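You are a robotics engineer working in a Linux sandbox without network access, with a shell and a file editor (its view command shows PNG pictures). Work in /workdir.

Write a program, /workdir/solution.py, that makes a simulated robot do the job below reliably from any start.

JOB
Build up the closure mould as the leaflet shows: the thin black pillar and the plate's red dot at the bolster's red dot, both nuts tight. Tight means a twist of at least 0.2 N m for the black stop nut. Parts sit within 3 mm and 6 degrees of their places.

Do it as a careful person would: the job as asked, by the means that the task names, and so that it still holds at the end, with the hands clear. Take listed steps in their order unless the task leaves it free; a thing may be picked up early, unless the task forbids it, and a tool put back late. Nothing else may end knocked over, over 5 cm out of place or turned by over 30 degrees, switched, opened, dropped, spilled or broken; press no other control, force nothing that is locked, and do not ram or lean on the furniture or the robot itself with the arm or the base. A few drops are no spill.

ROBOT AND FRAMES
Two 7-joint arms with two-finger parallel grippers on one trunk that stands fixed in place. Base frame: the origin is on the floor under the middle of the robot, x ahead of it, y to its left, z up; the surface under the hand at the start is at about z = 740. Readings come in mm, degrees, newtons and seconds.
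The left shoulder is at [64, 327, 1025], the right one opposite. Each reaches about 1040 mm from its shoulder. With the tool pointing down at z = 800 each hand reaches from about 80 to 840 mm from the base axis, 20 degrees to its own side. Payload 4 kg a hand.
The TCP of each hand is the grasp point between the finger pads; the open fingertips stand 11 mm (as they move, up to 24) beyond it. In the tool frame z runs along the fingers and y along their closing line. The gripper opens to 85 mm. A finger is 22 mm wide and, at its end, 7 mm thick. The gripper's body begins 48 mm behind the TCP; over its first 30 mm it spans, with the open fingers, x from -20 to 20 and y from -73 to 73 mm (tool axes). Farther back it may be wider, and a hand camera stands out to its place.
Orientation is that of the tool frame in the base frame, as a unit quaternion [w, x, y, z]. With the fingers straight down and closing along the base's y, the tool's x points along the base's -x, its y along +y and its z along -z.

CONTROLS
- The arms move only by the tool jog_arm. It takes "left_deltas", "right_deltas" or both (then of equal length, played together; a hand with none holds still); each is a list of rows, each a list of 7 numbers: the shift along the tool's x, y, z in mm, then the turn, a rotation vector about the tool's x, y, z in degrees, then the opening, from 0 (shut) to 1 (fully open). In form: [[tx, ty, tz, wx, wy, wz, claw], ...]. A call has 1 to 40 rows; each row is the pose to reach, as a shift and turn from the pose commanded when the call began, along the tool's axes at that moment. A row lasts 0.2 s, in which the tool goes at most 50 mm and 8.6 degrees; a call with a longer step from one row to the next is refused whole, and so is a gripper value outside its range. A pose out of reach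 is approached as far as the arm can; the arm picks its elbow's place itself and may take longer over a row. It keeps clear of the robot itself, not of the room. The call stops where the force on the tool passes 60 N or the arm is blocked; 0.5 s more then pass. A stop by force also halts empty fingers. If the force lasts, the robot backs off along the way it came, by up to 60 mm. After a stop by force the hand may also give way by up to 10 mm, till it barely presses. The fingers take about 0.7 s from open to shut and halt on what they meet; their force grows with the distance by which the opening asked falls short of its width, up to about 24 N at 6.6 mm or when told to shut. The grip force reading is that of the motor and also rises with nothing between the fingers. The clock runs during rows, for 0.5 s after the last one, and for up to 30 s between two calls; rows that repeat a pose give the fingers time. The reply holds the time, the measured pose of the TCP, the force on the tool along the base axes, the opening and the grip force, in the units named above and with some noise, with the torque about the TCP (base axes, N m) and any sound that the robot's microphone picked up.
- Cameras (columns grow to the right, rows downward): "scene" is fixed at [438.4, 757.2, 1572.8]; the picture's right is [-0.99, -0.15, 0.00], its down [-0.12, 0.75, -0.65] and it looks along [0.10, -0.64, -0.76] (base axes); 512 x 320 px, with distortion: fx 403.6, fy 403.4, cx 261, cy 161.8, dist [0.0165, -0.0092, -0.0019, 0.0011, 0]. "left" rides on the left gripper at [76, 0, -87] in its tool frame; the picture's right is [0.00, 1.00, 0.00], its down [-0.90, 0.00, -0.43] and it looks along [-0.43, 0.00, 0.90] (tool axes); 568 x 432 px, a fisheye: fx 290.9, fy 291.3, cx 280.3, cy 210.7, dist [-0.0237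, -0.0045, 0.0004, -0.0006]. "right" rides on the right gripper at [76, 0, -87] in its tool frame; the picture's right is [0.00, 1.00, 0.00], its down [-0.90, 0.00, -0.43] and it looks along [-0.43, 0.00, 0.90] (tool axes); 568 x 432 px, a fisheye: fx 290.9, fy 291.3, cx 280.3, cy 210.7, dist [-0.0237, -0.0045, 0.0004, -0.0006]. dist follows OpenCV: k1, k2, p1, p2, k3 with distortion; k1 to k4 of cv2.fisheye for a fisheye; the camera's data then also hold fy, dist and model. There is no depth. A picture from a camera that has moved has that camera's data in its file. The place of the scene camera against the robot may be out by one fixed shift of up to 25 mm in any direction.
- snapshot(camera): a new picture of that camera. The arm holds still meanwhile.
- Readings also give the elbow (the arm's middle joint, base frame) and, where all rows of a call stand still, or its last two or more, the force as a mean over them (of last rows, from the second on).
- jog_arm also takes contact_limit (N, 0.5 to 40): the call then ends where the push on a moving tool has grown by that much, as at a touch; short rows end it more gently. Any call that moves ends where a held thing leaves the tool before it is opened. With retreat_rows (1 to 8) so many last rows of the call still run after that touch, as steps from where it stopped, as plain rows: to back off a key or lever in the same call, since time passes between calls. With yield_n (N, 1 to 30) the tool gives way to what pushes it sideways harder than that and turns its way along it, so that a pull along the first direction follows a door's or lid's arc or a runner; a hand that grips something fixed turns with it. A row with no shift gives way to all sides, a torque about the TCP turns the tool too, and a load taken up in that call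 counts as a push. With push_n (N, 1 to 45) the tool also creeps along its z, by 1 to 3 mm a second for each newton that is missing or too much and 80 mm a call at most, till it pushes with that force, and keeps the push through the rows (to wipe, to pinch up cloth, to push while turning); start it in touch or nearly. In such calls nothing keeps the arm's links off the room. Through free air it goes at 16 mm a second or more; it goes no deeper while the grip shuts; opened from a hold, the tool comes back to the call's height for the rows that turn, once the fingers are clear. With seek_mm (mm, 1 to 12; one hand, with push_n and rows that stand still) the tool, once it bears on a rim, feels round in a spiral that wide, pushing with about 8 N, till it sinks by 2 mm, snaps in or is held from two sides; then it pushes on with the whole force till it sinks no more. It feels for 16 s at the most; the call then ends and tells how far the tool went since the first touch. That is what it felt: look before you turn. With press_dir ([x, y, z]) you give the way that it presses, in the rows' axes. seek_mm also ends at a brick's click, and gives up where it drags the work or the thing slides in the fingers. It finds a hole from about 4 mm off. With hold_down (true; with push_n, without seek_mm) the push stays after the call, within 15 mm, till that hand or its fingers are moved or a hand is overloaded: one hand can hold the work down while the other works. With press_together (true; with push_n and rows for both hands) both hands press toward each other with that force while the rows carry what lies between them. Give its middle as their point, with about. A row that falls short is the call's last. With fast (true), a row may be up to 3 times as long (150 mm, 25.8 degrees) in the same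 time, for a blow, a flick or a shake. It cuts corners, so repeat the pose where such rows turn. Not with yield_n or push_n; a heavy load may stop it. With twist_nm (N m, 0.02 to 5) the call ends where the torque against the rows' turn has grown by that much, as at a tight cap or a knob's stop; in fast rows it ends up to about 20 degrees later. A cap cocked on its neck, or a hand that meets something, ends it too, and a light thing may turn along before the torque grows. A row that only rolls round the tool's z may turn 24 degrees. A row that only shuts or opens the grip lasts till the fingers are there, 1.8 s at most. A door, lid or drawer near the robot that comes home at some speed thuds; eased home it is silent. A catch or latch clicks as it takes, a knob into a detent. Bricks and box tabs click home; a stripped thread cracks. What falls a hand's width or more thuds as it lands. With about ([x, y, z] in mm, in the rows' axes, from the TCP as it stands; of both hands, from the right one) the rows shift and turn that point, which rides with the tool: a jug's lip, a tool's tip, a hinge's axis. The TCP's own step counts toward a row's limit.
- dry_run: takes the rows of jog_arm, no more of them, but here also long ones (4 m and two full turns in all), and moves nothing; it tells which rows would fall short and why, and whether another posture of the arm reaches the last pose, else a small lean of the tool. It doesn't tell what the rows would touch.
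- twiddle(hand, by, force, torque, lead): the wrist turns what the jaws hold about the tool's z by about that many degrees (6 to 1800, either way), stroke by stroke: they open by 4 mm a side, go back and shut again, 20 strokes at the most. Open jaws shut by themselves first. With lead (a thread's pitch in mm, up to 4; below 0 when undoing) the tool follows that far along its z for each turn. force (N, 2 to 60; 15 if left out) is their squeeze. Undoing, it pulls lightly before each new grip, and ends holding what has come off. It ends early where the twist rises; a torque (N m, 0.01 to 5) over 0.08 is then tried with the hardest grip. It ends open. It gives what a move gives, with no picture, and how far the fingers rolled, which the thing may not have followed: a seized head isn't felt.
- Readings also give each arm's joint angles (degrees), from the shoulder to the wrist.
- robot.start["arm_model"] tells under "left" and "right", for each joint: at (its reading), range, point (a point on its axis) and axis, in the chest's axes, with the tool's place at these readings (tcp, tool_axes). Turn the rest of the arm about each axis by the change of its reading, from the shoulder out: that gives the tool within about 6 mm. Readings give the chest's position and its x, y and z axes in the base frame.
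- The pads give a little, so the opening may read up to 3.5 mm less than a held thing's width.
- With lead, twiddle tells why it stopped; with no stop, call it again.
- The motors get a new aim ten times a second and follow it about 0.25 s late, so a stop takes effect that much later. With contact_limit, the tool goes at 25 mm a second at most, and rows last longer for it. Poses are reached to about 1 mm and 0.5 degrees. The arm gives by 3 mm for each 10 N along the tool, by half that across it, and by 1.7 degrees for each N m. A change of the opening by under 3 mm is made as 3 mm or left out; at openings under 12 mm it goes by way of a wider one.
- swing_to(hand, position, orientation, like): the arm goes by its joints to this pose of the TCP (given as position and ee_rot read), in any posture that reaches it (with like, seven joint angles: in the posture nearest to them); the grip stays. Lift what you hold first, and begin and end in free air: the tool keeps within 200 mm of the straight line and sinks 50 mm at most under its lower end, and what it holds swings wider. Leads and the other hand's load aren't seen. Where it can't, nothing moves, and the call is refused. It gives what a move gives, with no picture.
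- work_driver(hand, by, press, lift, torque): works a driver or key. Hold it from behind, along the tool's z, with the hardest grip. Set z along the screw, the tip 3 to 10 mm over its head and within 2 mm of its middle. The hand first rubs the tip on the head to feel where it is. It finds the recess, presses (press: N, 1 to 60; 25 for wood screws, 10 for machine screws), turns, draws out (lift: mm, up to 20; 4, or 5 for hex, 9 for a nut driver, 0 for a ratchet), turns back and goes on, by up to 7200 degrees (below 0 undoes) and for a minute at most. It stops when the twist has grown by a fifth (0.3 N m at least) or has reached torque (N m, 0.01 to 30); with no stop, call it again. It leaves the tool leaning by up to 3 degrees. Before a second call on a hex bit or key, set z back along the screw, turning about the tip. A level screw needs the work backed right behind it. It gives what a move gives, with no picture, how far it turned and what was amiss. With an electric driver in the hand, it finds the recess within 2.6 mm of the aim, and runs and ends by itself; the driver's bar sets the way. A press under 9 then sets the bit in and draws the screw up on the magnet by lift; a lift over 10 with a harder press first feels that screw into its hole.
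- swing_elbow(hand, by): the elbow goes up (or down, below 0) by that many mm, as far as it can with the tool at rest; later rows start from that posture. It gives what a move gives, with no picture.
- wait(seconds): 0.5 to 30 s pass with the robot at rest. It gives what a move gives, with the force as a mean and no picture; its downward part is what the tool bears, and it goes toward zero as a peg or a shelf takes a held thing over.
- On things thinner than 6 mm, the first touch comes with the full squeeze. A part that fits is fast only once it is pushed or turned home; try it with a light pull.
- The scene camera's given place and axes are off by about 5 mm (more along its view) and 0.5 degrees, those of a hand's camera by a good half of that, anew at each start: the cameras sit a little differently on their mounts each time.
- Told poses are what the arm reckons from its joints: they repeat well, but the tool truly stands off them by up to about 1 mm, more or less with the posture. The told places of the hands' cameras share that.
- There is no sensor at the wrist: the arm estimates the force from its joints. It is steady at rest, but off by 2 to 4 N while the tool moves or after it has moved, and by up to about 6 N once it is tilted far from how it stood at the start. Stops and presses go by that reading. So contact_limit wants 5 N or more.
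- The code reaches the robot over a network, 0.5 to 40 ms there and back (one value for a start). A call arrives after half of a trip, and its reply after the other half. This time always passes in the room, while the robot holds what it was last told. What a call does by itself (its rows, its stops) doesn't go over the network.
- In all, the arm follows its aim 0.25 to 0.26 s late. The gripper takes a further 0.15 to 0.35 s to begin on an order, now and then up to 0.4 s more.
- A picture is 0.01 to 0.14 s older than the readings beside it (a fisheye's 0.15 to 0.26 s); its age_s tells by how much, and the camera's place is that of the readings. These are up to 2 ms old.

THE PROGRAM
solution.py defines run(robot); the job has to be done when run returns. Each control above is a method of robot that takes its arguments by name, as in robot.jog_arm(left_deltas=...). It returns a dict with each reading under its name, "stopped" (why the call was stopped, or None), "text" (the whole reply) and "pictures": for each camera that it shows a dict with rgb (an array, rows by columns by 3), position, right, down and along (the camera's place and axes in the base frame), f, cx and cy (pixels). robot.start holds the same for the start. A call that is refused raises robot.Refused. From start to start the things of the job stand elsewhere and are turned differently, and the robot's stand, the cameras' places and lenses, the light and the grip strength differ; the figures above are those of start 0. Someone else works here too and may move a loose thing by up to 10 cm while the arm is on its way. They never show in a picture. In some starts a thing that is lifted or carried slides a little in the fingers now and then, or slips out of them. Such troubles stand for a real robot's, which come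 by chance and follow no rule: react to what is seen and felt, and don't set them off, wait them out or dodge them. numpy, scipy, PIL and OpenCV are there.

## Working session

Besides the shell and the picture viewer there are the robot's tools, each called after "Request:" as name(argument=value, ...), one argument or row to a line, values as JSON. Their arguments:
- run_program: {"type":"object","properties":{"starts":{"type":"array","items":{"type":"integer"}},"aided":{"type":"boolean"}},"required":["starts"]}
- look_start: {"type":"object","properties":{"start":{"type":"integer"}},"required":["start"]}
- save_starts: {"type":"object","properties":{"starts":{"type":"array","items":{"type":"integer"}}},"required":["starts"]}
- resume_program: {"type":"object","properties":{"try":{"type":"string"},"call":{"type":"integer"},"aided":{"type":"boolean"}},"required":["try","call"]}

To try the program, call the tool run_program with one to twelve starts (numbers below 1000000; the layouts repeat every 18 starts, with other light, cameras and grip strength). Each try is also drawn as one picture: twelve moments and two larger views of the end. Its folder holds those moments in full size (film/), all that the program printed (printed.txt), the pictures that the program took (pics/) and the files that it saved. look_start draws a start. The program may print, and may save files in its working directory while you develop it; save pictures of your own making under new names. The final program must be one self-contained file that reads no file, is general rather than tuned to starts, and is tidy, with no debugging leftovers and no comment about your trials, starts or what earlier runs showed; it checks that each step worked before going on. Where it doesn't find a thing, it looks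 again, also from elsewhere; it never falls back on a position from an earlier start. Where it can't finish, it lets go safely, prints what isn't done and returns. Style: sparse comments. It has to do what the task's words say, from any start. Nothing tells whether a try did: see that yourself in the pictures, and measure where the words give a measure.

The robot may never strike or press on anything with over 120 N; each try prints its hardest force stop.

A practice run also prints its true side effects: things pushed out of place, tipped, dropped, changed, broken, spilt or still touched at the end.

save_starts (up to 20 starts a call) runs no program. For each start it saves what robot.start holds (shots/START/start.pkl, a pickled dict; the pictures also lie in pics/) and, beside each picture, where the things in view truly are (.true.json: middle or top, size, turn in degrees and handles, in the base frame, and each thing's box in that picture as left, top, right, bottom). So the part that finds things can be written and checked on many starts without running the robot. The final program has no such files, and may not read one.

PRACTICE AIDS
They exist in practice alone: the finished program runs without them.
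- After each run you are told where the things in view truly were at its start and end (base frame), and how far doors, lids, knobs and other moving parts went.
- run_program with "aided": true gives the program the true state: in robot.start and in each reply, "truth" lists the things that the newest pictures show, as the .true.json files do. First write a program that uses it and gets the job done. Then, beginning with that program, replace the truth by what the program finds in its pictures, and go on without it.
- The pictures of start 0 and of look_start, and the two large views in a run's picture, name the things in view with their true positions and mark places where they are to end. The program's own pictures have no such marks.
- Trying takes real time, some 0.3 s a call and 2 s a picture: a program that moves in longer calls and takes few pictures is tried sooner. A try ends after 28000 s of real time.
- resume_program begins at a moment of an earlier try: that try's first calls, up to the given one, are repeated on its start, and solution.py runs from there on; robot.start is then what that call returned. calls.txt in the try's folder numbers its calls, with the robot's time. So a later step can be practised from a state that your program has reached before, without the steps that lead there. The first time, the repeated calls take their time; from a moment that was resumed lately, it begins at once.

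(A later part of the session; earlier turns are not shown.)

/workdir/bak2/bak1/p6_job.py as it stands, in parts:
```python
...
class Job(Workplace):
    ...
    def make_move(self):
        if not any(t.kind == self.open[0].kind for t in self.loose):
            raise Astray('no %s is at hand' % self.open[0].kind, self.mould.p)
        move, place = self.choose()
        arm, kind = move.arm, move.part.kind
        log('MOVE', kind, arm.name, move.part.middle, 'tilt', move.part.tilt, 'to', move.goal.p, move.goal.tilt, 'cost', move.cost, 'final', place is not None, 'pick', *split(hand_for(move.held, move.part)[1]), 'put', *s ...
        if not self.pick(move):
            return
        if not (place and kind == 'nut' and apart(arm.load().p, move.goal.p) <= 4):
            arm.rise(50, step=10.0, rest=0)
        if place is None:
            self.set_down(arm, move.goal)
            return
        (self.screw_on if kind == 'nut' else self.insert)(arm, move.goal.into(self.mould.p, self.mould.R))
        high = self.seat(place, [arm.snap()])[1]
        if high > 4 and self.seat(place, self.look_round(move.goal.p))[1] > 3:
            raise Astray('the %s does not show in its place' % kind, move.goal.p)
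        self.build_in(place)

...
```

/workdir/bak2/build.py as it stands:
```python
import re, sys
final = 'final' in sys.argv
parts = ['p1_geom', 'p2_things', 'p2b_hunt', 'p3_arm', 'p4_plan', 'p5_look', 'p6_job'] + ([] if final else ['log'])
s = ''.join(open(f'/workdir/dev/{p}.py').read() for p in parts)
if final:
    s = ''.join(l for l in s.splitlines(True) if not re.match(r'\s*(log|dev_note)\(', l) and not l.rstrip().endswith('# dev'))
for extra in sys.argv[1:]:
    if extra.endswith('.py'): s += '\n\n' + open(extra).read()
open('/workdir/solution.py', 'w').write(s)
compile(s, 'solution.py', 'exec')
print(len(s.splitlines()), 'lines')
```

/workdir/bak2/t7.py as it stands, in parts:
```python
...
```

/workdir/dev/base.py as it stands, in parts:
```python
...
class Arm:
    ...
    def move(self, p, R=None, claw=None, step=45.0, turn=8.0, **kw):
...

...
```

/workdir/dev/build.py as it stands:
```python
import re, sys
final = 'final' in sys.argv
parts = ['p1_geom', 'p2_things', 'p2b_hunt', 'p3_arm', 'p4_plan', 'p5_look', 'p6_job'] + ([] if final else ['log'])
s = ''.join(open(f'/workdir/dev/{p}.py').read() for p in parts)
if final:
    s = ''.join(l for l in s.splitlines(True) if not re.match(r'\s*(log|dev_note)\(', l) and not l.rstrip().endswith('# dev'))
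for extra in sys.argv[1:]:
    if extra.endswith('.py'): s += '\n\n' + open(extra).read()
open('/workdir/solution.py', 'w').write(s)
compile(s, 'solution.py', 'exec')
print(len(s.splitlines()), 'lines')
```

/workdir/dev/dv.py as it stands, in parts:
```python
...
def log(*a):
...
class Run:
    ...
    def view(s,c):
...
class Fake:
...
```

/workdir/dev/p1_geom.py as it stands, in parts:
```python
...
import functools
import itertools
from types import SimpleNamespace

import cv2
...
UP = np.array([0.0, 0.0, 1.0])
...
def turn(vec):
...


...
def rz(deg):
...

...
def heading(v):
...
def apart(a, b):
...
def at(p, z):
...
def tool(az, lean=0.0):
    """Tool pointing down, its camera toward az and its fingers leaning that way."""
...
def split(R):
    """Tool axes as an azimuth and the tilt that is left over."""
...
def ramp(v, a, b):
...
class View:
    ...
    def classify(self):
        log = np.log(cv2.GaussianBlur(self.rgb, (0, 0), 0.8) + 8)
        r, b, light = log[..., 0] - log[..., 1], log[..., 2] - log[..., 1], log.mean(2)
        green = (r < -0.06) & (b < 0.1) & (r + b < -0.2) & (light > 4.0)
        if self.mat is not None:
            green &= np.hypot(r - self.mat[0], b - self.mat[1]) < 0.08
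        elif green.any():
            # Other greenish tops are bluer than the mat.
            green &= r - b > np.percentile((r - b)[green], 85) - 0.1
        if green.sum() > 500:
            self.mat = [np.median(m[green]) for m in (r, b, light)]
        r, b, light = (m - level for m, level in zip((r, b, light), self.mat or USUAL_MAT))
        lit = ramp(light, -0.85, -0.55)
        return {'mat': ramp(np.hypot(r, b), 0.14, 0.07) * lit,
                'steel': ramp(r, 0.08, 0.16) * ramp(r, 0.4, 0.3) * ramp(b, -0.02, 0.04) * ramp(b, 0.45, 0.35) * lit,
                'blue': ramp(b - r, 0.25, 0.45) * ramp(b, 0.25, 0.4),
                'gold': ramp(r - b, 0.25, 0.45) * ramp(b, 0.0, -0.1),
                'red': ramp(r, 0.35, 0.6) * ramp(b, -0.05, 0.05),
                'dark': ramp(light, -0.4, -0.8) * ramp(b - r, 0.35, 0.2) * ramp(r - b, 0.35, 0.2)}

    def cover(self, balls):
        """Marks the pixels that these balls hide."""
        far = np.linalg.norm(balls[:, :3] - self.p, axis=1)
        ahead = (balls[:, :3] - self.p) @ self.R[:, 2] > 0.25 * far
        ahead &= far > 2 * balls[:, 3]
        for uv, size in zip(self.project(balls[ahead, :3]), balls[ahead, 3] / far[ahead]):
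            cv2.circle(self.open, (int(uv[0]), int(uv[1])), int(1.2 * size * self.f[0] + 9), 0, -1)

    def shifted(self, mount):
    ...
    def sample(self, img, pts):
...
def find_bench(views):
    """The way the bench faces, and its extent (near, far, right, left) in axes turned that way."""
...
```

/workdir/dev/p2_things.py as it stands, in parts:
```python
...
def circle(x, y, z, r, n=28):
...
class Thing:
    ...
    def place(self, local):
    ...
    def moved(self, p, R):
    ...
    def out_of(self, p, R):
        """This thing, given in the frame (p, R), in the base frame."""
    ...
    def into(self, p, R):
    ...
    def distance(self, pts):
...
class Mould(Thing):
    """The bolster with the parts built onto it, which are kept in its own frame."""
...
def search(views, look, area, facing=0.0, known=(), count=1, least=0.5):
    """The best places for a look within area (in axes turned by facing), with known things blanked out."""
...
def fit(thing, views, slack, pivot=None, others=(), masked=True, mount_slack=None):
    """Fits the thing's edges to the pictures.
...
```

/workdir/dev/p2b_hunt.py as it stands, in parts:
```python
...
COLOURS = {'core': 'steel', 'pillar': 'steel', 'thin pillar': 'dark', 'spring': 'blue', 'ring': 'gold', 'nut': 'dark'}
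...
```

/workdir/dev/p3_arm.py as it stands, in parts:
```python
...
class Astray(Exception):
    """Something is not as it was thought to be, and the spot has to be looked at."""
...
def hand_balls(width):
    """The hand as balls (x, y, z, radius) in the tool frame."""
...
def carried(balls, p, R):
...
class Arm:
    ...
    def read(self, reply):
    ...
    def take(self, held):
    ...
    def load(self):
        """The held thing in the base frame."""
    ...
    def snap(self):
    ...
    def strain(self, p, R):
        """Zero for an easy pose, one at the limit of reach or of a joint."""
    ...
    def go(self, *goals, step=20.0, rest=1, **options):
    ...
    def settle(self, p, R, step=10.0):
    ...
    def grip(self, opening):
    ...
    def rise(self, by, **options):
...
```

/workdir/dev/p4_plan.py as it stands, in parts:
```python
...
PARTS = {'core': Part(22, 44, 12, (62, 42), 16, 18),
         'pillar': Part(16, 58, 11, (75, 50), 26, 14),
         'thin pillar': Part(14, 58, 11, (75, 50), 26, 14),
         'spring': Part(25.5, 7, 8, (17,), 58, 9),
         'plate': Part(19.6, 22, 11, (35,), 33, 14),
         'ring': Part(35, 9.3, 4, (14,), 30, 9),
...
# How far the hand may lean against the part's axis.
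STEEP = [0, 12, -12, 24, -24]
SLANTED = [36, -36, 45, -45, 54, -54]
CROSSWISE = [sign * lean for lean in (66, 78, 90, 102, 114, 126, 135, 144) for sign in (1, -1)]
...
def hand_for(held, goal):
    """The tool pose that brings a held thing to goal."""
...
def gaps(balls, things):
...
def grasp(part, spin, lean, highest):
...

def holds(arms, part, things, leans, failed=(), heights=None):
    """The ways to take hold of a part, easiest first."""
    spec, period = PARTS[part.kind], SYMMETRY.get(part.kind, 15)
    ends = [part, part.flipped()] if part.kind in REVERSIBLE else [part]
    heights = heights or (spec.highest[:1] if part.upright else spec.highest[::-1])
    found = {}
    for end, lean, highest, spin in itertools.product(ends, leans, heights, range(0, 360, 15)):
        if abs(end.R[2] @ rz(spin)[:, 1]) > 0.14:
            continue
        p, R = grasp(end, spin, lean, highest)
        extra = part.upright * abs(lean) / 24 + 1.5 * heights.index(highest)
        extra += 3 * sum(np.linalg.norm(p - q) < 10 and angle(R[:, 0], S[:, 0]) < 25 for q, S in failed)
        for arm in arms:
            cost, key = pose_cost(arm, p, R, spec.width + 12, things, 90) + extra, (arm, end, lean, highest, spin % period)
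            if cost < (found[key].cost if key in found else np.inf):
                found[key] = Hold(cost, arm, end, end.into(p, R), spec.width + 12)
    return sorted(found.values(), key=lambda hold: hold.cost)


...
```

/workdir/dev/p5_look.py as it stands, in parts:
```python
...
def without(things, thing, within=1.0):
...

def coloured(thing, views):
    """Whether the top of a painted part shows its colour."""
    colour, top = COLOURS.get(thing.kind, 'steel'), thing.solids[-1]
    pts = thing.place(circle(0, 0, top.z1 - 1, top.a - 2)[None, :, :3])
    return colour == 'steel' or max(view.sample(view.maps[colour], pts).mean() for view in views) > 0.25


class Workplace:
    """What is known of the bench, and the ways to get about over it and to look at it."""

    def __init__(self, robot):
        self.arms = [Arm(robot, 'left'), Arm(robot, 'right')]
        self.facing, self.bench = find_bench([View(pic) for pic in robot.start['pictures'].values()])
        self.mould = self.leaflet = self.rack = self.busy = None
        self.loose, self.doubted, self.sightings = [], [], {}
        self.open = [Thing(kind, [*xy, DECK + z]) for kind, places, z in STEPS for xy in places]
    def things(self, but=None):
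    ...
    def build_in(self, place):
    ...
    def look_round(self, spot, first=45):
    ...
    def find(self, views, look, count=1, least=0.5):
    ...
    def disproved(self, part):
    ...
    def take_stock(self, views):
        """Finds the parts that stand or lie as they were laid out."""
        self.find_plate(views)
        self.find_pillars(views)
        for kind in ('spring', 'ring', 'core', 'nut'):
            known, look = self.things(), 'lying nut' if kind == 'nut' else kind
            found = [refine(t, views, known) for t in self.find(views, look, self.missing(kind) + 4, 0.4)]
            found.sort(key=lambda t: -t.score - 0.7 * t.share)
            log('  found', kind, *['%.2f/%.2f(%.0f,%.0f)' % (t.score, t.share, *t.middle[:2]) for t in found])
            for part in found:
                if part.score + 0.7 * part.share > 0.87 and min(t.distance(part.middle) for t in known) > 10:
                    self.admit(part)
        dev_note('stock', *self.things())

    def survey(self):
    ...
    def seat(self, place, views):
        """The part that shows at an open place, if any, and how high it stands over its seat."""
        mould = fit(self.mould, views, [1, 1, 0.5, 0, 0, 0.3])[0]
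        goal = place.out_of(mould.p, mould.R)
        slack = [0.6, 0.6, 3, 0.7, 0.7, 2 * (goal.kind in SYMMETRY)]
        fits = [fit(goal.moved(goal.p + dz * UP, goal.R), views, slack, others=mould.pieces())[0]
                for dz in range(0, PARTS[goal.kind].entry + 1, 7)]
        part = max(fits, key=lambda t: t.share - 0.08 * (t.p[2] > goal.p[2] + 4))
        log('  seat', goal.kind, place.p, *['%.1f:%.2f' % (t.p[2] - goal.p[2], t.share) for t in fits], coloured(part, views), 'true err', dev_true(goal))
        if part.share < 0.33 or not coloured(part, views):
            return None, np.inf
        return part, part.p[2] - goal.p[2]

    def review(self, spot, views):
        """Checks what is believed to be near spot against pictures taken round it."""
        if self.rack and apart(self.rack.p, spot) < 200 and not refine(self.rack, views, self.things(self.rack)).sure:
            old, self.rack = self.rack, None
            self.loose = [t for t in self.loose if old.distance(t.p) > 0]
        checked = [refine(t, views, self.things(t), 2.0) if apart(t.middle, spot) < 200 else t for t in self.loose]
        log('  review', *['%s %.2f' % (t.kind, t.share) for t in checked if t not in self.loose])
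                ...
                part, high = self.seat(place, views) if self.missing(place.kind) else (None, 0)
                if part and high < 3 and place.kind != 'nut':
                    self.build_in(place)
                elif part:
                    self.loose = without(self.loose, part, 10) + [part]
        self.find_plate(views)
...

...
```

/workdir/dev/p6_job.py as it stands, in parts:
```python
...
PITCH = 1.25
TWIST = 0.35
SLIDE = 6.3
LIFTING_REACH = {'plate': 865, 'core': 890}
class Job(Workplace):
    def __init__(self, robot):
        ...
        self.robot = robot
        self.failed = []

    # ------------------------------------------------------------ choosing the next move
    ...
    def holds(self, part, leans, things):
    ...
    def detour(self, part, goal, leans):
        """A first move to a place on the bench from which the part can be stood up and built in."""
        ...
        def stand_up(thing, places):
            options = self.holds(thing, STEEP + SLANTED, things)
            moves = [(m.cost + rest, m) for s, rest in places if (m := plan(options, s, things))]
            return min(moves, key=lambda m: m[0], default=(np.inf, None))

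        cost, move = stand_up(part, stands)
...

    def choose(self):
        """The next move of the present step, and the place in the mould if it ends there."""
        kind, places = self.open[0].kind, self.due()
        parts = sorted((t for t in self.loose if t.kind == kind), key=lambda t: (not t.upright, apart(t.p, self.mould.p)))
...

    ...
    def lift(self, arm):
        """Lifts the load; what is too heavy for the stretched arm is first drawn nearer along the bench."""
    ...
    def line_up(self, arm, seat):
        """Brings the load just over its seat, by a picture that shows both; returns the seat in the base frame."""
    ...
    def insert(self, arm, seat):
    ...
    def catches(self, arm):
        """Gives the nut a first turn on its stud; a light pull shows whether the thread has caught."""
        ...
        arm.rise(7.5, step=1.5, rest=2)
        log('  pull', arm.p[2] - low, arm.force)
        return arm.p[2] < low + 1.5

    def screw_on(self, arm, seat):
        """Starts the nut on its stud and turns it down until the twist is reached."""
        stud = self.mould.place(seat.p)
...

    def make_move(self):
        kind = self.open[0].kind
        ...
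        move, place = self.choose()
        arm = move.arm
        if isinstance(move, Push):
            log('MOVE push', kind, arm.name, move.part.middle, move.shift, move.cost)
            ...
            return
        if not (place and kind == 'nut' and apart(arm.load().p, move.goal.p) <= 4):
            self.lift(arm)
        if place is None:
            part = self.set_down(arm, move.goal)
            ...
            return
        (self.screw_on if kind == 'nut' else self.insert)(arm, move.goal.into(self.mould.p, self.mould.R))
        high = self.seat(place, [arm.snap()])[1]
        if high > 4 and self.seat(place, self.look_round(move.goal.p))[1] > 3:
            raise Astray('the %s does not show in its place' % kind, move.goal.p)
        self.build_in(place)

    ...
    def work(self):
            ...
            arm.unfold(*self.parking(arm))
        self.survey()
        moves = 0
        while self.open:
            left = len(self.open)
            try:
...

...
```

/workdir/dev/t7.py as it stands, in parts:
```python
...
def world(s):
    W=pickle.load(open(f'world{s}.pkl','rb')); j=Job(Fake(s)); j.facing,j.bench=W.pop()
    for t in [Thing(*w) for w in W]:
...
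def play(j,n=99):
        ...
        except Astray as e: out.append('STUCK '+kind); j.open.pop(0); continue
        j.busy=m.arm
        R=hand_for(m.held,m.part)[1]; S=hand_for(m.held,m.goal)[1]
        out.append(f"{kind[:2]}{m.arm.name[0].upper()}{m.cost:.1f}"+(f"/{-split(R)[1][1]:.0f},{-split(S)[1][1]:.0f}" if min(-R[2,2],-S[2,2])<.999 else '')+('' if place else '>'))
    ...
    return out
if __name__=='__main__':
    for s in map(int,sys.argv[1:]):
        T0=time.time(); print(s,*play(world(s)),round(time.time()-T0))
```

```bash
cd /workdir/dev; python - <<'E'
s=open('p1_geom.py').read()
old=s[s.index("        lit = ramp(light"):s.index("    def cover(")]
new='''        lit, burnt = ramp(light, -0.85, -0.55), ramp(self.rgb.min(2), 225, 240)
        steel = ramp(r, 0.08, 0.16) * ramp(r, 0.4, 0.3) * ramp(b, -0.02, 0.04) * ramp(b, 0.45, 0.35) * lit
        gold = ramp(r - b, 0.25, 0.45) * ramp(b, 0.0, -0.1)
        # Glare bleaches the top of a ring, but not its sides.
        glare = ramp(light, 0.15, 0.3) * ramp(cv2.GaussianBlur(gold, (0, 0), 4), 0.01, 0.05)
        return {'mat': ramp(np.hypot(r, b), 0.14, 0.07) * lit * (1 - burnt),
                'steel': np.maximum(steel, burnt),
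                'blue': ramp(b - r, 0.25, 0.45) * ramp(b, 0.25, 0.4),
                'gold': np.maximum(gold, glare),
                'red': ramp(r, 0.35, 0.6) * ramp(b, -0.05, 0.05),
                'dark': ramp(light, -0.4, -0.8) * ramp(b - r, 0.35, 0.2) * ramp(r - b, 0.35, 0.2)}

'''
s=s.replace(old,new); open('p1_geom.py','w').write(s)
E
python t47.py | head -12; python t46.py | tail -4
```

```text
377 [0.14 0.5  0.68 0.79 0.94 0.99]
0.14 1 left [185.92 189.43 185.53] [-0.21 -0.14  5.01] 0.25
0.26 1 right [134.02 122.95 118.08] [-0.17 -0.15  4.86] 0.24
0.29 55 right [177.8  152.91 122.84] [-0.16 -0.16  5.12] 0.35
0.33 25 left [232.21 224.12 178.21] [-0.18 -0.15  5.12] 0.69
0.4 37 right [121.59 105.96  88.89] [-0.2  -0.14  4.84] 0.32
0.46 25 left [236.87 226.85 185.64] [-0.18 -0.15  5.12] 0.78
0.49 19 left [178.43 178.45 181.06] [-0.18 -0.13  4.86] 0.32
0.5 55 left [254.73 252.92 201.86] [-0.16 -0.19  5.21] 0.54
0.51 12 right [127.82 120.45  99.45] [-0.2  -0.13  4.97] 0.31
0.52 25 right [254.53 253.11 211.53] [-0.17 -0.16  5.22] 0.87
0.52 25 right [252.54 246.08 181.44] [-0.17 -0.16  5.22] 0.85
[[0.1  0.2  0.31]
 [0.51 0.43 0.53]
 [0.84 0.59 0.66]
 [0.99 0.76 0.81]]
```

```bash
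cd /workdir/dev; cat > t48.py <<'E'
from t7 import *
import dv, multiprocessing as mp
def one(r):
    R=Run(r); s=int(r.split('start')[1]); j=Job(Fake(s))
    first=[c for c in R.pics if c<24]
    mounts={R.pics[c][1]:R.pics[c][5] for c in R.pics}
    views=[R.view(c) for c in first]
    j.facing,j.bench=find_bench(views)
    b=j.find(views,'bolster',least=0.3)[0]
    ts=[n for n in R.notes if n[1]=='stock'][-1][2]
    j.mould=Mould([t for t in ts if t.kind=='bolster'][0])
    L=j.find(views,'leaflet',least=0.3)[0]; j.leaflet=L
    views=[v.shifted(mounts[v.arm]) for v in views]
    j.leaflet=fit(L,views,[8,8,0,.5,.5,2])[0]
    j.take_stock(views)
    W=[(t.kind,t.p,t.R) for t in j.things() if t.kind!='stand']+[(j.facing,j.bench)]
    pickle.dump(W,open(f'world{s}.pkl','wb'))
    out=f'{r} {j.facing} {j.bench} bolster {b.score:.2f} leaflet {L.score:.2f} n={len(j.loose)} '
    for k in ('plate','core','spring','ring','nut'): out+=k+' '+' '.join('%.2f/%.2f'%(t.score,t.share) for t in j.loose if t.kind==k)+' '
    return out
if __name__=='__main__':
    with mp.Pool(2) as p:
        for o in p.imap(one,sys.argv[1:]): print(o)
E
export OMP_NUM_THREADS=1 OPENBLAS_NUM_THREADS=1; python t48.py 013_start18 013_start19 013_start20 013_start21 009_start0 009_start1 009_start10 009_start7 011_start11 011_start16 011_start2 011_start9
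```

```text
013_start18 0.0 [ 456. 1192. -584.  720.] bolster 0.85 leaflet 0.95 n=19 plate 0.90/0.83 core 0.81/0.69 0.74/0.75 0.79/0.67 0.79/0.65 spring 0.92/0.77 0.90/0.80 0.95/0.69 0.93/0.64 ring 0.95/0.83 0.94/0.84 0.95/0.83 0.97/0.79 nut 0.71/0.67 0.65/0.72 
013_start19 0.0 [ 456. 1184. -672.  616.] bolster 0.85 leaflet 0.94 n=19 plate 0.93/0.76 core 0.81/0.87 0.80/0.75 0.76/0.73 0.75/0.66 spring 0.90/0.69 0.91/0.62 0.92/0.55 0.92/0.51 ring 0.96/0.78 0.91/0.83 0.96/0.72 0.93/0.69 nut 0.80/0.84 0.77/0.80 
013_start20 0.0 [ 504. 1232. -672.  616.] bolster 0.85 leaflet 0.94 n=19 plate 0.91/0.79 core 0.77/0.82 0.76/0.80 0.75/0.75 0.68/0.72 spring 0.92/0.70 0.88/0.68 0.83/0.68 0.90/0.57 ring 0.95/0.78 0.90/0.75 0.90/0.75 0.92/0.70 nut 0.78/0.87 0.75/0.83 
013_start21 -45.0 [ 497.8  1233.19 -678.82  622.25] bolster 0.79 leaflet 0.96 n=19 plate 0.92/0.72 core 0.79/0.60 0.73/0.62 0.71/0.63 0.73/0.60 spring 0.93/0.64 0.93/0.58 0.90/0.61 0.87/0.43 ring 0.98/0.70 0.95/0.66 0.89/0.67 0.89/0.61 nut 0.80/0.63 0.67/0.69 
009_start0 0.0 [ 448. 1200. -592.  728.] bolster 0.70 leaflet 0.93 n=18 plate 0.87/0.74 core 0.82/0.80 0.80/0.78 0.78/0.68 0.72/0.74 spring 0.93/0.61 0.94/0.55 0.92/0.49 0.92/0.46 ring 0.96/0.76 0.95/0.61 0.96/0.58 0.95/0.59 nut 0.75/0.85 
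009_start1 0.0 [ 448. 1184. -680.  616.] bolster 0.83 leaflet 0.95 n=19 plate 0.92/0.82 core 0.73/0.68 0.79/0.59 0.78/0.54 0.76/0.47 spring 0.91/0.64 0.92/0.58 0.91/0.54 0.92/0.49 ring 0.93/0.74 0.97/0.69 0.96/0.68 0.93/0.69 nut 0.79/0.59 0.71/0.64 
009_start10 0.0 [ 400. 1144. -584.  720.] bolster 0.79 leaflet 0.95 n=19 plate 0.88/0.82 core 0.73/0.70 0.78/0.54 0.73/0.61 0.70/0.52 spring 0.90/0.77 0.93/0.74 0.92/0.71 0.96/0.63 ring 0.86/0.91 0.94/0.78 0.98/0.72 0.94/0.68 nut 0.80/0.65 0.67/0.58 
009_start7 1.0 [ 497.08 1234.62 -641.27  650.24] bolster 0.86 leaflet 0.96 n=19 plate 0.93/0.56 core 0.83/0.81 0.82/0.74 0.78/0.77 0.78/0.73 spring 0.89/0.78 0.94/0.68 0.88/0.38 0.86/0.37 ring 0.98/0.82 0.97/0.72 0.94/0.75 0.95/0.67 nut 0.74/0.86 0.73/0.84 
011_start11 0.0 [ 344. 1088. -736.  576.] bolster 0.79 leaflet 0.95 n=19 plate 0.87/0.67 core 0.84/0.71 0.74/0.73 0.76/0.62 0.74/0.63 spring 0.91/0.62 0.90/0.48 0.89/0.48 0.87/0.49 ring 0.97/0.75 0.93/0.62 0.92/0.60 0.84/0.67 nut 0.75/0.85 0.79/0.76 
011_start16 0.0 [ 400. 1136. -728.  568.] bolster 0.85 leaflet 0.95 n=19 plate 0.91/0.84 core 0.78/0.80 0.78/0.62 0.72/0.67 0.71/0.66 spring 0.93/0.77 0.91/0.74 0.92/0.71 0.92/0.63 ring 0.91/0.89 0.97/0.78 0.92/0.76 0.94/0.63 nut 0.75/0.73 0.65/0.71 
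011_start2 -1.0 [ 497.6  1234.14 -662.3   631.4 ] bolster 0.83 leaflet 0.96 n=19 plate 0.92/0.73 core 0.78/0.60 0.75/0.56 0.74/0.51 0.64/0.38 spring 0.94/0.68 0.89/0.70 0.93/0.64 0.89/0.61 ring 0.93/0.86 0.96/0.79 0.94/0.79 0.92/0.80 nut 0.77/0.73 0.74/0.72 
011_start9 45.0 [ 548.71 1284.11 -774.99  520.43] bolster 0.85 leaflet 0.97 n=19 plate 0.88/0.77 core 0.79/0.73 0.81/0.68 0.78/0.68 0.78/0.57 spring 0.90/0.60 0.92/0.57 0.89/0.53 0.85/0.38 ring 0.91/0.60 0.96/0.49 0.88/0.56 0.86/0.51 nut 0.76/0.68 0.74/0.65 
```

```bash
cd /workdir/dev; python - <<'E'
s=open('p5_look.py').read()
old=s[s.index("def coloured("):s.index("class Workplace")]
new='''def evident(part, views):
    """Whether a fitted part is really there: steel by its edges alone, a painted part by its colour too."""
    colour, top = COLOURS.get(part.kind, 'steel'), part.solids[-1]
    if colour == 'steel':
        return part.share > 0.44
    pts = part.place(circle(0, 0, top.z1 - 1, top.a - 2)[None, :, :3])
    return part.share > 0.33 and max(view.sample(view.maps[colour], pts).mean() for view in views) > 0.25


'''
s=s.replace(old,new).replace("coloured(part, views), 'true err'","evident(part, views), 'true err'")
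s=s.replace("""        if part.share < 0.33 or not coloured(part, views):
            return None, np.inf
        return part, part.p[2] - goal.p[2]
""","""        return (part, part.p[2] - goal.p[2]) if evident(part, views) else (None, np.inf)
""")
s=s.replace("""                if part and high < 3 and place.kind != 'nut':
                    self.build_in(place)
                elif part:
""","""                if part and high < 3 and part.share > 0.55 and place.kind != 'nut':
                    self.build_in(place)
                elif part and not self.disproved(part):
""")
open('p5_look.py','w').write(s)

s=open('p6_job.py').read()
old=s[s.index("    def screw_on("):s.index("    def make_move(")]
new='''    def start_nut(self, arm, seat, on_stud):
        for k in range(7):
            if k or not on_stud:
                p, R = hand_for(arm.held, self.line_up(arm, seat))
                arm.go((p + UP + 1.6 * (k > 1) * rz(144 * k)[:, 0], R), step=2.0, contact_limit=6)
                log('  short by', arm.p[2] - p[2])
            if self.catches(arm):
                return
            arm.rise(20, step=5.0)
        raise Astray('the nut does not catch its thread', arm.load().p)

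    def tighten(self, arm, spot):
        """Turns the nut down with the TCP at spot; returns the greatest twist that it has taken."""
        R, twists = tool(heading(spot - arm.shoulder) + 70), []
        for _ in range(8):
            arm.settle(spot, R)
            arm.read(self.robot.twiddle(hand=arm.name, by=900, force=15, torque=TWIST, lead=PITCH))
            log('  twiddled', arm.p, arm.width, arm.stopped, arm.joints)
            if arm.stopped:
                # A weak grip slips on the nut before the twist asked for.
                slip = re.search(r'about ([\\d.]+) N m', arm.stopped)
                twists.append(float(slip[1]) if slip else TWIST * ('torque asked' in arm.stopped))
                if twists[-1] > 1.3 * TIGHT or len(twists) == 3:
                    break
        return max(twists, default=0.0)

    def screw_on(self, arm, seat, on_stud):
        stud = self.mould.place(seat.p)
        if not on_stud or arm.load().p[2] > stud[2] + 3:
            self.start_nut(arm, seat, on_stud)
        spot = at(arm.load().p, arm.p[2] + stud[2] + 3 - arm.load().p[2])
        arm.held = None
        arm.grip(PARTS['nut'].width + 14)
        twist = self.tighten(arm, spot)
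        arm.rise(55, step=15.0, rest=2)
        if twist < 1.1 * TIGHT:
            raise Astray('the nut did not come tight', stud)

'''
s=s.replace(old,new)
s=s.replace("""        log('  pull', arm.p[2] - low, arm.force)
        return arm.p[2] < low + 1.5
""","""        log('  pull', arm.p[2] - low, arm.force)
        caught = arm.p[2] < low + 1.5
        arm.rise(-4.5 * caught)
        return caught
""")
s=s.replace("""        if not (place and kind == 'nut' and apart(arm.load().p, move.goal.p) <= 4):
            self.lift(arm)
""","""        on_stud = place and kind == 'nut' and apart(arm.load().p, move.goal.p) < 8
        if not on_stud:
            self.lift(arm)
""")
s=s.replace("""        (self.screw_on if kind == 'nut' else self.insert)(arm, move.goal.into(self.mould.p, self.mould.R))
        high = self.seat(place, [arm.snap()])[1]
        if high > 4 and self.seat(place, self.look_round(move.goal.p))[1] > 3:
""","""        seat = move.goal.into(self.mould.p, self.mould.R)
        if kind == 'nut':
            self.screw_on(arm, seat, on_stud)
        else:
            self.insert(arm, seat)
        if self.seat(place, [arm.snap()])[1] > 3.5 and self.seat(place, self.look_round(move.goal.p))[1] > 3.5:
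""")
s=s.replace("TWIST = 0.35\n","TIGHT, TWIST = 0.2, 0.35\n")
open('p6_job.py','w').write(s)
s=open('p1_geom.py').read().replace("import itertools\n","import itertools\nimport re\n"); open('p1_geom.py','w').write(s)
s=open('p4_plan.py').read().replace("STEEP = [0, 12, -12, 24, -24]","STEEP = [0, 5, -5, 12, -12, 24, -24]"); open('p4_plan.py','w').write(s)
E
grep -h 'seat nut' ../runs/013_*/log.txt | cut -c1-90 | head -12; python t7.py 18 19 20 21
```

```text
[370 967s]   seat nut [-80.    0.   86.7] -1.4:0.70 -0.7:0.62 True true err 
[406 1216s]   seat nut [80.   0.  86.7] -0.9:0.86 -0.2:0.93 True true err 
[356 897s]   seat nut [-80.    0.   86.7] -1.1:0.82 -0.2:0.79 True true err 
[402 1163s]   seat nut [80.   0.  86.7] 0.4:0.70 1.0:0.74 True true err 
[456 1130s]   seat nut [-80.    0.   86.7] -1.1:0.65 -0.5:0.65 True true err 
[476 1207s]   seat nut [-80.    0.   86.7] -1.0:0.65 -0.7:0.61 True true err 
[498 1281s]   seat nut [-80.    0.   86.7] -1.0:0.63 -0.5:0.60 True true err 
[520 1356s]   seat nut [-80.    0.   86.7] -1.2:0.59 -0.9:0.62 True true err 
[542 1464s]   seat nut [-80.    0.   86.7] -1.0:0.60 -0.5:0.66 True true err 
[565 1622s]   seat nut [-80.    0.   86.7] -1.1:0.62 -1.0:0.63 True true err 
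[587 1696s]   seat nut [-80.    0.   86.7] -0.9:0.57 -0.4:0.63 True true err 
[610 1902s]   seat nut [-80.    0.   86.7] -1.2:0.66 -0.5:0.61 True true err 
18 coL0.0 coL0.1 coL0.4/5,5 coL0.8/12,12 piL0.1 piL0.7/12,12 piL0.3/5,5 thL0.2 spL0.2 spL0.4 spL1.2/12,12 spR0.2 plR1.4/12,12 riL1.2 riL1.5 riL2.4/12,12 riR1.5/5,5 nuL1.5> nuL3.4/-36,54> nuL0.0 nuL3.3/-36,54> nuR0.1 7
19 coL0.0 coL0.5/5,5 coR0.2/5,5 coL0.4/5,5 piL0.5/5,5 piL1.7/24,24 piL0.5/5,5 thL0.3/5,5 spR0.4 spR1.3/12,12 spR0.5 spR0.2 plR0.4/5,5 riR1.3 riR2.0/5,5 riR1.7 STUCK ring nuL0.1> nuR3.2/36,-54> nuL0.0 nuL3.2/-36,54> nuR0.0 14
20 coL0.5/5,5 coL1.0/12,12 coR1.1/12,12 coL1.8/24,24 piL1.1/12,12 piL2.1/24,24 piL1.0/12,12 thL0.2/5,5 spL0.2 spL1.7/12,12 spR1.2/12,12 spR6.4/45,45> spR0.3 plR0.9/12,12 riR2.0/5,5 riR2.8/12,12 riR2.6/12,12 riR1.5 nuR3.6/36,-54> nuL0.8 nuL0.2> nuL3.1/-36,54> nuR0.2 8
21 coR0.0 coR0.0 coR0.1 coR0.4 piR0.0 piR0.0 piR0.4 thR0.0 spR0.3 spR0.6/-5,-5 spR0.7/-5,-5 spR2.0/-5,-5 plR0.2 riR1.5/-5,-5 riR1.8/-5,-5 riR1.9/-5,-5 riR2.6/-12,-12 nuR4.2/-36,54> nuR0.0 nuR3.6/36,-54> nuR0.0 5
```

```bash
cd /workdir/dev; cat > t41.py <<'E'
from t7 import *
j=world(19); play(j,16)
part=[t for t in j.loose if t.kind=='ring'][0]; print(part.p, j.arms[1].shoulder, j.arms[1].upper, j.arms[1].fore, j.arms[1].hand)
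things=j.things(part); a=j.arms[1]
for lean in (0,2,3,5,8,12,-3,-5,-8):
  for spin in range(0,360,5):
    p,R=grasp(part,spin,lean,14)
    B=carried(hand_balls(47),p,R); g=gaps(B,things)
    d=np.array([t.distance(B[:,:3])-B[:,3] for t in things]); k=np.unravel_index(d.argmin(),d.shape)
    if g.min()>-1.5 and a.strain(p,R)<1.05: print(lean,spin,round(g.min(),1),round(a.strain(p,R),2),round(a.strain(p+90*UP,R),2), things[k[0]].kind,hand_balls(47)[k[1]])
E
python t41.py
```

```text
[736.32 -91.64 740.03] [  60.1 -330.1 1024.8] 420.7756290471205 314.4515701980195 309.50093699373514
0 145 -1.3 0.92 1.18 plate [  8.   -53.57 -46.44   7.  ]
0 170 -0.6 0.92 1.18 core [ 79.   0. -95.  22.]
0 175 2.8 1.01 1.18 core [ 79.   0. -95.  22.]
0 325 -1.3 0.92 1.18 plate [ -8.    53.57 -46.44   7.  ]
0 330 0.6 0.92 1.18 bolster [ -7.    39.5  -25.06   7.  ]
0 335 2.8 0.92 1.18 bolster [ -7.    39.5  -25.06   7.  ]
0 340 4.3 0.92 1.18 bolster [-12.5   30.5  -26.56   7.  ]
0 345 6.1 0.92 1.18 bolster [-12.5   30.5  -26.56   7.  ]
0 350 3.2 0.92 1.18 pillar [-48.   0. -90.  17.]
0 355 0.3 0.92 1.18 pillar [-48.   0. -90.  17.]
2 330 -0.1 0.76 1.03 bolster [ -7.    39.5  -25.06   7.  ]
2 335 1.7 0.75 1.02 bolster [ -7.    39.5  -25.06   7.  ]
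2 340 2.9 0.74 1.0 core [-48.   0. -90.  17.]
2 345 3.9 0.72 0.99 core [-48.   0. -90.  17.]
2 350 2.5 0.71 0.98 pillar [-48.   0. -90.  17.]
2 355 -0.6 0.7 0.97 pillar [-48.   0. -90.  17.]
3 330 -0.5 0.69 0.96 bolster [ -7.    39.5  -25.06   7.  ]
3 335 0.9 0.67 0.93 core [-48.   0. -90.  17.]
3 340 1.0 0.64 0.91 core [-48.   0. -90.  17.]
3 345 2.1 0.63 0.89 core [-48.   0. -90.  17.]
3 350 2.4 0.61 0.88 pillar [-48.   0. -90.  17.]
3 355 -0.8 0.59 0.86 pillar [-48.   0. -90.  17.]
5 345 -1.5 0.43 0.7 core [-48.   0. -90.  17.]
5 350 1.0 0.4 0.67 core [-48.   0. -90.  17.]
5 355 -1.3 0.38 0.65 pillar [-48.   0. -90.  17.]
8 355 -0.8 0.05 0.33 pillar [-48.   0. -90.  17.]
12 0 -1.4 0.0 0.0 pillar [-48.   0. -90.  17.]
-3 175 1.7 0.99 1.0 core [ 79.   0. -95.  22.]
-5 175 1.6 0.98 0.99 core [ 79.   0. -95.  22.]
-8 175 2.5 0.95 0.96 core [ 79.   0. -95.  22.]
```

```bash
cd /workdir/dev; python - <<'E'
s=open('p4_plan.py').read()
s=s.replace("def holds(arms, part, things, leans, failed=(), heights=None):","def holds(arms, part, things, leans, failed=(), heights=None, step=15):")
s=s.replace("itertools.product(ends, leans, heights, range(0, 360, 15)):","itertools.product(ends, leans, heights, range(0, 360, step)):")
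open('p4_plan.py','w').write(s)
s=open('p6_job.py').read()
s=s.replace("""            options = self.holds(thing, STEEP + SLANTED, things)
            moves =""","""            options = self.holds(thing, STEEP + SLANTED, things)
            if thing is part and not options:
                options = holds(self.arms, part, things, range(-57, 58, 3), self.failed, step=5)[:40]
            moves =""")
s=s.replace("""        self.failed = []
""","""        self.failed, self.hemmed = [], []
""")
s=s.replace('''    def choose(self):
        """The next move of the present step, and the place in the mould if it ends there."""
''','''    def hemmed_in(self, part):
        """Whether a part lies so near the mould that it will be hard to take when its turn comes."""
        earlier = itertools.takewhile(lambda place: place.kind != part.kind, self.open)
        things = self.things(part) + [place.out_of(self.mould.p, self.mould.R) for place in earlier]
        now, then = (min((hold.cost for hold in self.holds(part, STEEP + SLANTED + CROSSWISE, t)), default=99)
                     for t in (self.things(part), things))
        return then > now + 2

    def choose(self):
        """The next move, and the place in the mould if it ends there."""
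        while self.hemmed:
            part = self.hemmed.pop()
            goal = next(place for place in self.open if place.kind == part.kind).out_of(self.mould.p, self.mould.R)
            if move := self.detour(part, goal, STEEP):
                return move, None
''')
s=s.replace("""        self.survey()
        moves = 0
""","""        self.survey()
        self.hemmed = [part for part in self.loose if self.hemmed_in(part)]
        moves = 0
""")
s=s.replace("""        arm = move.arm
        if isinstance(move, Push):""","""        arm, kind = move.arm, move.part.kind
        if isinstance(move, Push):""")
open('p6_job.py','w').write(s)
s=open('t7.py').read()
s=s.replace("        j.busy=m.arm\n","        j.busy=m.arm; kind=m.part.kind\n        if isinstance(m,Push):\n            out.append('push'); j.loose=without(j.loose,m.part.moved(m.part.p-m.shift,m.part.R),10)+[m.part]; continue\n")
s=s.replace("T0=time.time(); print(s,*play(world(s)),round(time.time()-T0))","T0=time.time(); j=world(s); j.hemmed=[t for t in j.loose if j.hemmed_in(t)]; print(s,[t.kind for t in j.hemmed],round(time.time()-T0),*play(j),round(time.time()-T0))")
open('t7.py','w').write(s)
E
export OMP_NUM_THREADS=1 OPENBLAS_NUM_THREADS=1; (python t7.py 18 19 20 21 > o1.txt &  python t7.py 7 9 10 11 16 > o2.txt; wait); cat o1.txt o2.txt; python -c "
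from t7 import *
print(play(world(19)))"
```

```text
18 [] 10 coL0.0 coL0.1 coL0.4/5,5 coL0.8/12,12 piL0.1 piL0.7/12,12 piL0.3/5,5 thL0.2 spL0.2 spL0.4 spL1.2/12,12 spR0.2 plR1.4/12,12 riL1.2 riL1.5 riL2.4/12,12 riR1.5/5,5 nuL1.5> nuL3.4/-36,54> nuL0.0 nuL3.3/-36,54> nuR0.1 18
19 ['ring'] 9 riR0.7/5,5> coL0.0 coL0.5/5,5 coR0.2/5,5 coL0.4/5,5 piL0.5/5,5 piL1.7/24,24 piL0.5/5,5 thL0.3/5,5 spR0.4 spR1.3/12,12 spR0.5 spR0.2 plR0.4/5,5 riR1.3 riR1.9/5,5 riR1.6 riR1.3 nuL5.3/-33,57> nuL0.0 nuL3.2/-36,54> nuR0.0 17
20 [] 8 coL0.5/5,5 coL1.0/12,12 coR1.1/12,12 coL1.8/24,24 piL1.1/12,12 piL2.1/24,24 piL1.0/12,12 thL0.2/5,5 spL0.2 spL1.7/12,12 spR1.2/12,12 spR6.4/45,45> spR0.3 plR0.9/12,12 riR2.0/5,5 riR2.8/12,12 riR2.6/12,12 riR1.5 nuR3.6/36,-54> nuL0.8 nuL0.2> nuL3.1/-36,54> nuR0.2 17
21 [] 8 coR0.0 coR0.0 coR0.1 coR0.4 piR0.0 piR0.0 piR0.4 thR0.0 spR0.3 spR0.6/-5,-5 spR0.7/-5,-5 spR2.0/-5,-5 plR0.2 riR1.5/-5,-5 riR1.8/-5,-5 riR1.9/-5,-5 riR2.6/-12,-12 nuR4.2/-36,54> nuR0.0 nuR3.6/36,-54> nuR0.0 14
7 [] 8 coL0.2/5,5 coL0.7/12,12 coL1.2/12,12 coL0.6/5,5 piL0.7/12,12 piL1.7/24,24 piL0.7/12,12 thL0.5/5,5 spL0.7/5,5 spR4.2/24,24 spR1.5/12,12 spR4.3/12,12 plR1.3/12,12 riL1.5/5,5 riL2.6/12,12 riR3.2/12,12 riR1.8/5,5 nuL0.2> nuL3.4/-36,54> nuL0.2 nuL3.6/-33,57> nuR0.6 15
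9 [] 6 coL0.0 coL0.2 coL0.6/-5,-5 coL0.7/12,12 piL0.0 piL0.1 piL0.0 thL0.0 spL0.2 spL0.6/5,5 spL0.7/5,5 spL1.1/12,12 plL5.1/45,45> plL0.2 riL1.2 riL1.3 riL2.2/24,24> riL1.2 riL2.1/24,24> riL1.3 nuL0.6/-12,-12> nuL3.4/-36,54> nuL0.0 nuL3.7/-45,45> nuL0.0 16
10 [] 10 coL0.0 coL0.0 coL0.3 coR0.7/12,12 piL0.0 piL0.3/5,5 piL0.0 thL0.0 spL0.2 spL0.3 spL0.4/5,5 spR0.4 plR0.7/5,5 riL1.2 riL1.2 riL1.6/5,5 riR1.2 nuL4.4/36,-54> nuL0.0 nuL3.3/-36,54> nuL0.3 18
11 [] 10 coL0.0 coL0.0 coL0.5/5,5 coL0.1 piL0.0 piL0.8/12,12 piL0.1 thL0.0 spR0.4 spR0.3 spR0.4 spR0.7/-5,-5 plR0.1 riR1.2 riR1.3 riR1.4 riL1.6/5,5 nuR0.2> nuR3.3/-36,54> nuR0.0 nuR3.3/36,-54> nuR0.0 20
16 [] 10 coL0.0 coL0.3/5,5 coR0.0 coL2.3/24,24 piL0.2/5,5 piR0.9/12,12 piL0.5/5,5 thL0.0 spR0.3 spR0.4 spR0.6/-5,-5 spR0.5/-5,-5 plR0.2 riR1.3 riR1.2 riR1.6/-5,-5 riR1.8 nuR3.5/-36,54> nuL0.0 nuL3.4/-36,54> nuR0.0 18
['coL0.0', 'coL0.5/5,5', 'coR0.2/5,5', 'coL0.4/5,5', 'piL0.5/5,5', 'piL1.7/24,24', 'piL0.5/5,5', 'thL0.3/5,5', 'spR0.4', 'spR1.3/12,12', 'spR0.5', 'spR0.2', 'plR0.4/5,5', 'riR1.3', 'riR2.0/5,5', 'riR1.7', 'riR3.1/3,3>', 'riR1.2', 'nuL5.3/-33,57>', 'nuL0.0', 'nuL3.2/-36,54>', 'nuR0.0']
```

```bash
cd /workdir/dev; python - <<'E'
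s=open('p6_job.py').read()
s=s.replace("""            if thing is part and not options:
                options = holds(self.arms, part, things, range(-57, 58, 3), self.failed, step=5)[:40]
""","""            if thing.upright and not options:
                options = holds(self.arms, thing, things, range(-27, 28, 3), self.failed, step=5)[:40]
""")
s=s.replace("[part for part in self.loose if self.hemmed_in(part)]","[t for t in self.loose if self.mould.distance(t.middle) < 120 and self.hemmed_in(t)]")
open('p6_job.py','w').write(s)
E
cat > t49.py <<'E'
from t7 import *
import dv
dv.VERBOSE=True
class Mock(Fake):
    def __init__(s,k):
        Fake.__init__(s,k); s.state=dict(s.start); s.tw=[None,None,'it turns too hard, or the strokes slip, at about 0.23 N m','it turns too hard, or the strokes slip, at about 0.28 N m']; s.stuck=False
    def jog_arm(s,**k):
        n='left' if 'left_deltas' in k else 'right'; row=k[n+'_deltas'][-1]
        R=Rotation.from_quat(np.roll(s.state[n+'_ee_rot'],-1)).as_matrix(); p=np.array(s.state[n+'_position'])
        if not s.stuck: s.state[n+'_position']=p+R@row[:3]
        s.stuck='push_n' in k or (s.stuck and (R@row[:3])[2]>0)
        s.state[n+'_ee_rot']=np.roll(Rotation.from_matrix(R@turn(row[3:6])).as_quat(),1); s.state[n+'_width']=max(28,row[6]*85); s.state['stopped']=None
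        return dict(s.state)
    def twiddle(s,**k): return dict(s.state,stopped=s.tw.pop(0))
j=world(18); m=Mock(0); j.robot=m
for a in j.arms: a.robot=m
a=j.arms[0]; seat=j.open[-1]; goal=seat.out_of(j.mould.p,j.mould.R)
p,R=grasp(goal,0,0,25); m.state['left_position']=p+6*UP; m.state['left_ee_rot']=np.roll(Rotation.from_matrix(R).as_quat(),1); m.state['left_width']=28; a.read(m.state); a.opening=0; a.take(goal.into(p,R)); print(p)
j.line_up=lambda arm,seat: goal.moved(goal.p+5*UP,goal.R)
j.screw_on(a,seat,False)
E
python t49.py | cut -c1-170; python -c "
from t7 import *
print(play(world(19))[-8:])"; python build.py
```

```text
[639.91 -10.56 870.4 ]
    mv l 2 {'contact_limit': 6} to [639.9 -10.6 876.4] err [0. 0. 0.] [ 0.  0. -0.] F [0. 0. 0.] w 28.0 q [129 -36  68  91  34 102 123] 
  short by 1.0
    mv l 5 {'push_n': 5, 'twist_nm': 0.5} to [639.9 -10.6 876.4] err [0. 0. 0.] [0. 0. 0.] F [0. 0. 0.] w 28.0 q [129 -36  68  91  34 102 123] 
  stroke [0. 0. 0.] [0. 0. 0.] None
    mv l 8  to [639.9 -10.6 883.9] err [ 0.   0.  -7.5] [0. 0. 0.] F [0. 0. 0.] w 28.0 q [129 -36  68  91  34 102 123] 
  pull 0.0 [0. 0. 0.]
    mv l 2  to [639.9 -10.6 871.9] err [0.  0.  4.5] [0. 0. 0.] F [0. 0. 0.] w 28.0 q [129 -36  68  91  34 102 123] 
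    mv l 2  to [639.9 -10.6 876.4] err [0. 0. 0.] [0. 0. 0.] F [0. 0. 0.] w 41.6 q [129 -36  68  91  34 102 123] 
    mv l 24  to [639.9 -10.6 873.4] err [0. 0. 0.] [0. 0. 0.] F [0. 0. 0.] w 41.6 q [129 -36  68  91  34 102 123] 
  twiddled [639.91 -10.56 873.4 ] 41.6 None [128.6 -36.5  68.1  91.1  34.3 101.8 122.9]
    mv l 2  to [639.9 -10.6 873.4] err [0. 0. 0.] [ 0.  0. -0.] F [0. 0. 0.] w 41.6 q [129 -36  68  91  34 102 123] 
  twiddled [639.91 -10.56 873.4 ] 41.6 None [128.6 -36.5  68.1  91.1  34.3 101.8 122.9]
    mv l 2  to [639.9 -10.6 873.4] err [0. 0. 0.] [ 0.  0. -0.] F [0. 0. 0.] w 41.6 q [129 -36  68  91  34 102 123] 
  twiddled [639.91 -10.56 873.4 ] 41.6 it turns too hard, or the strokes slip, at about 0.23 N m [128.6 -36.5  68.1  91.1  34.3 101.8 122.9]
    mv l 2  to [639.9 -10.6 873.4] err [0. 0. 0.] [ 0.  0. -0.] F [0. 0. 0.] w 41.6 q [129 -36  68  91  34 102 123] 
  twiddled [639.91 -10.56 873.4 ] 41.6 it turns too hard, or the strokes slip, at about 0.28 N m [128.6 -36.5  68.1  91.1  34.3 101.8 122.9]
    mv l 6  to [639.9 -10.6 928.4] err [0. 0. 0.] [ 0.  0. -0.] F [0. 0. 0.] w 41.6 q [129 -36  68  91  34 102 123] 
['riR1.7', 'riR3.1/3,3>', 'riR1.2', 'nuL0.1>', 'nuR3.2/36,-54>', 'nuL0.0', 'nuL3.2/-36,54>', 'nuR0.0']
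1908 lines
```

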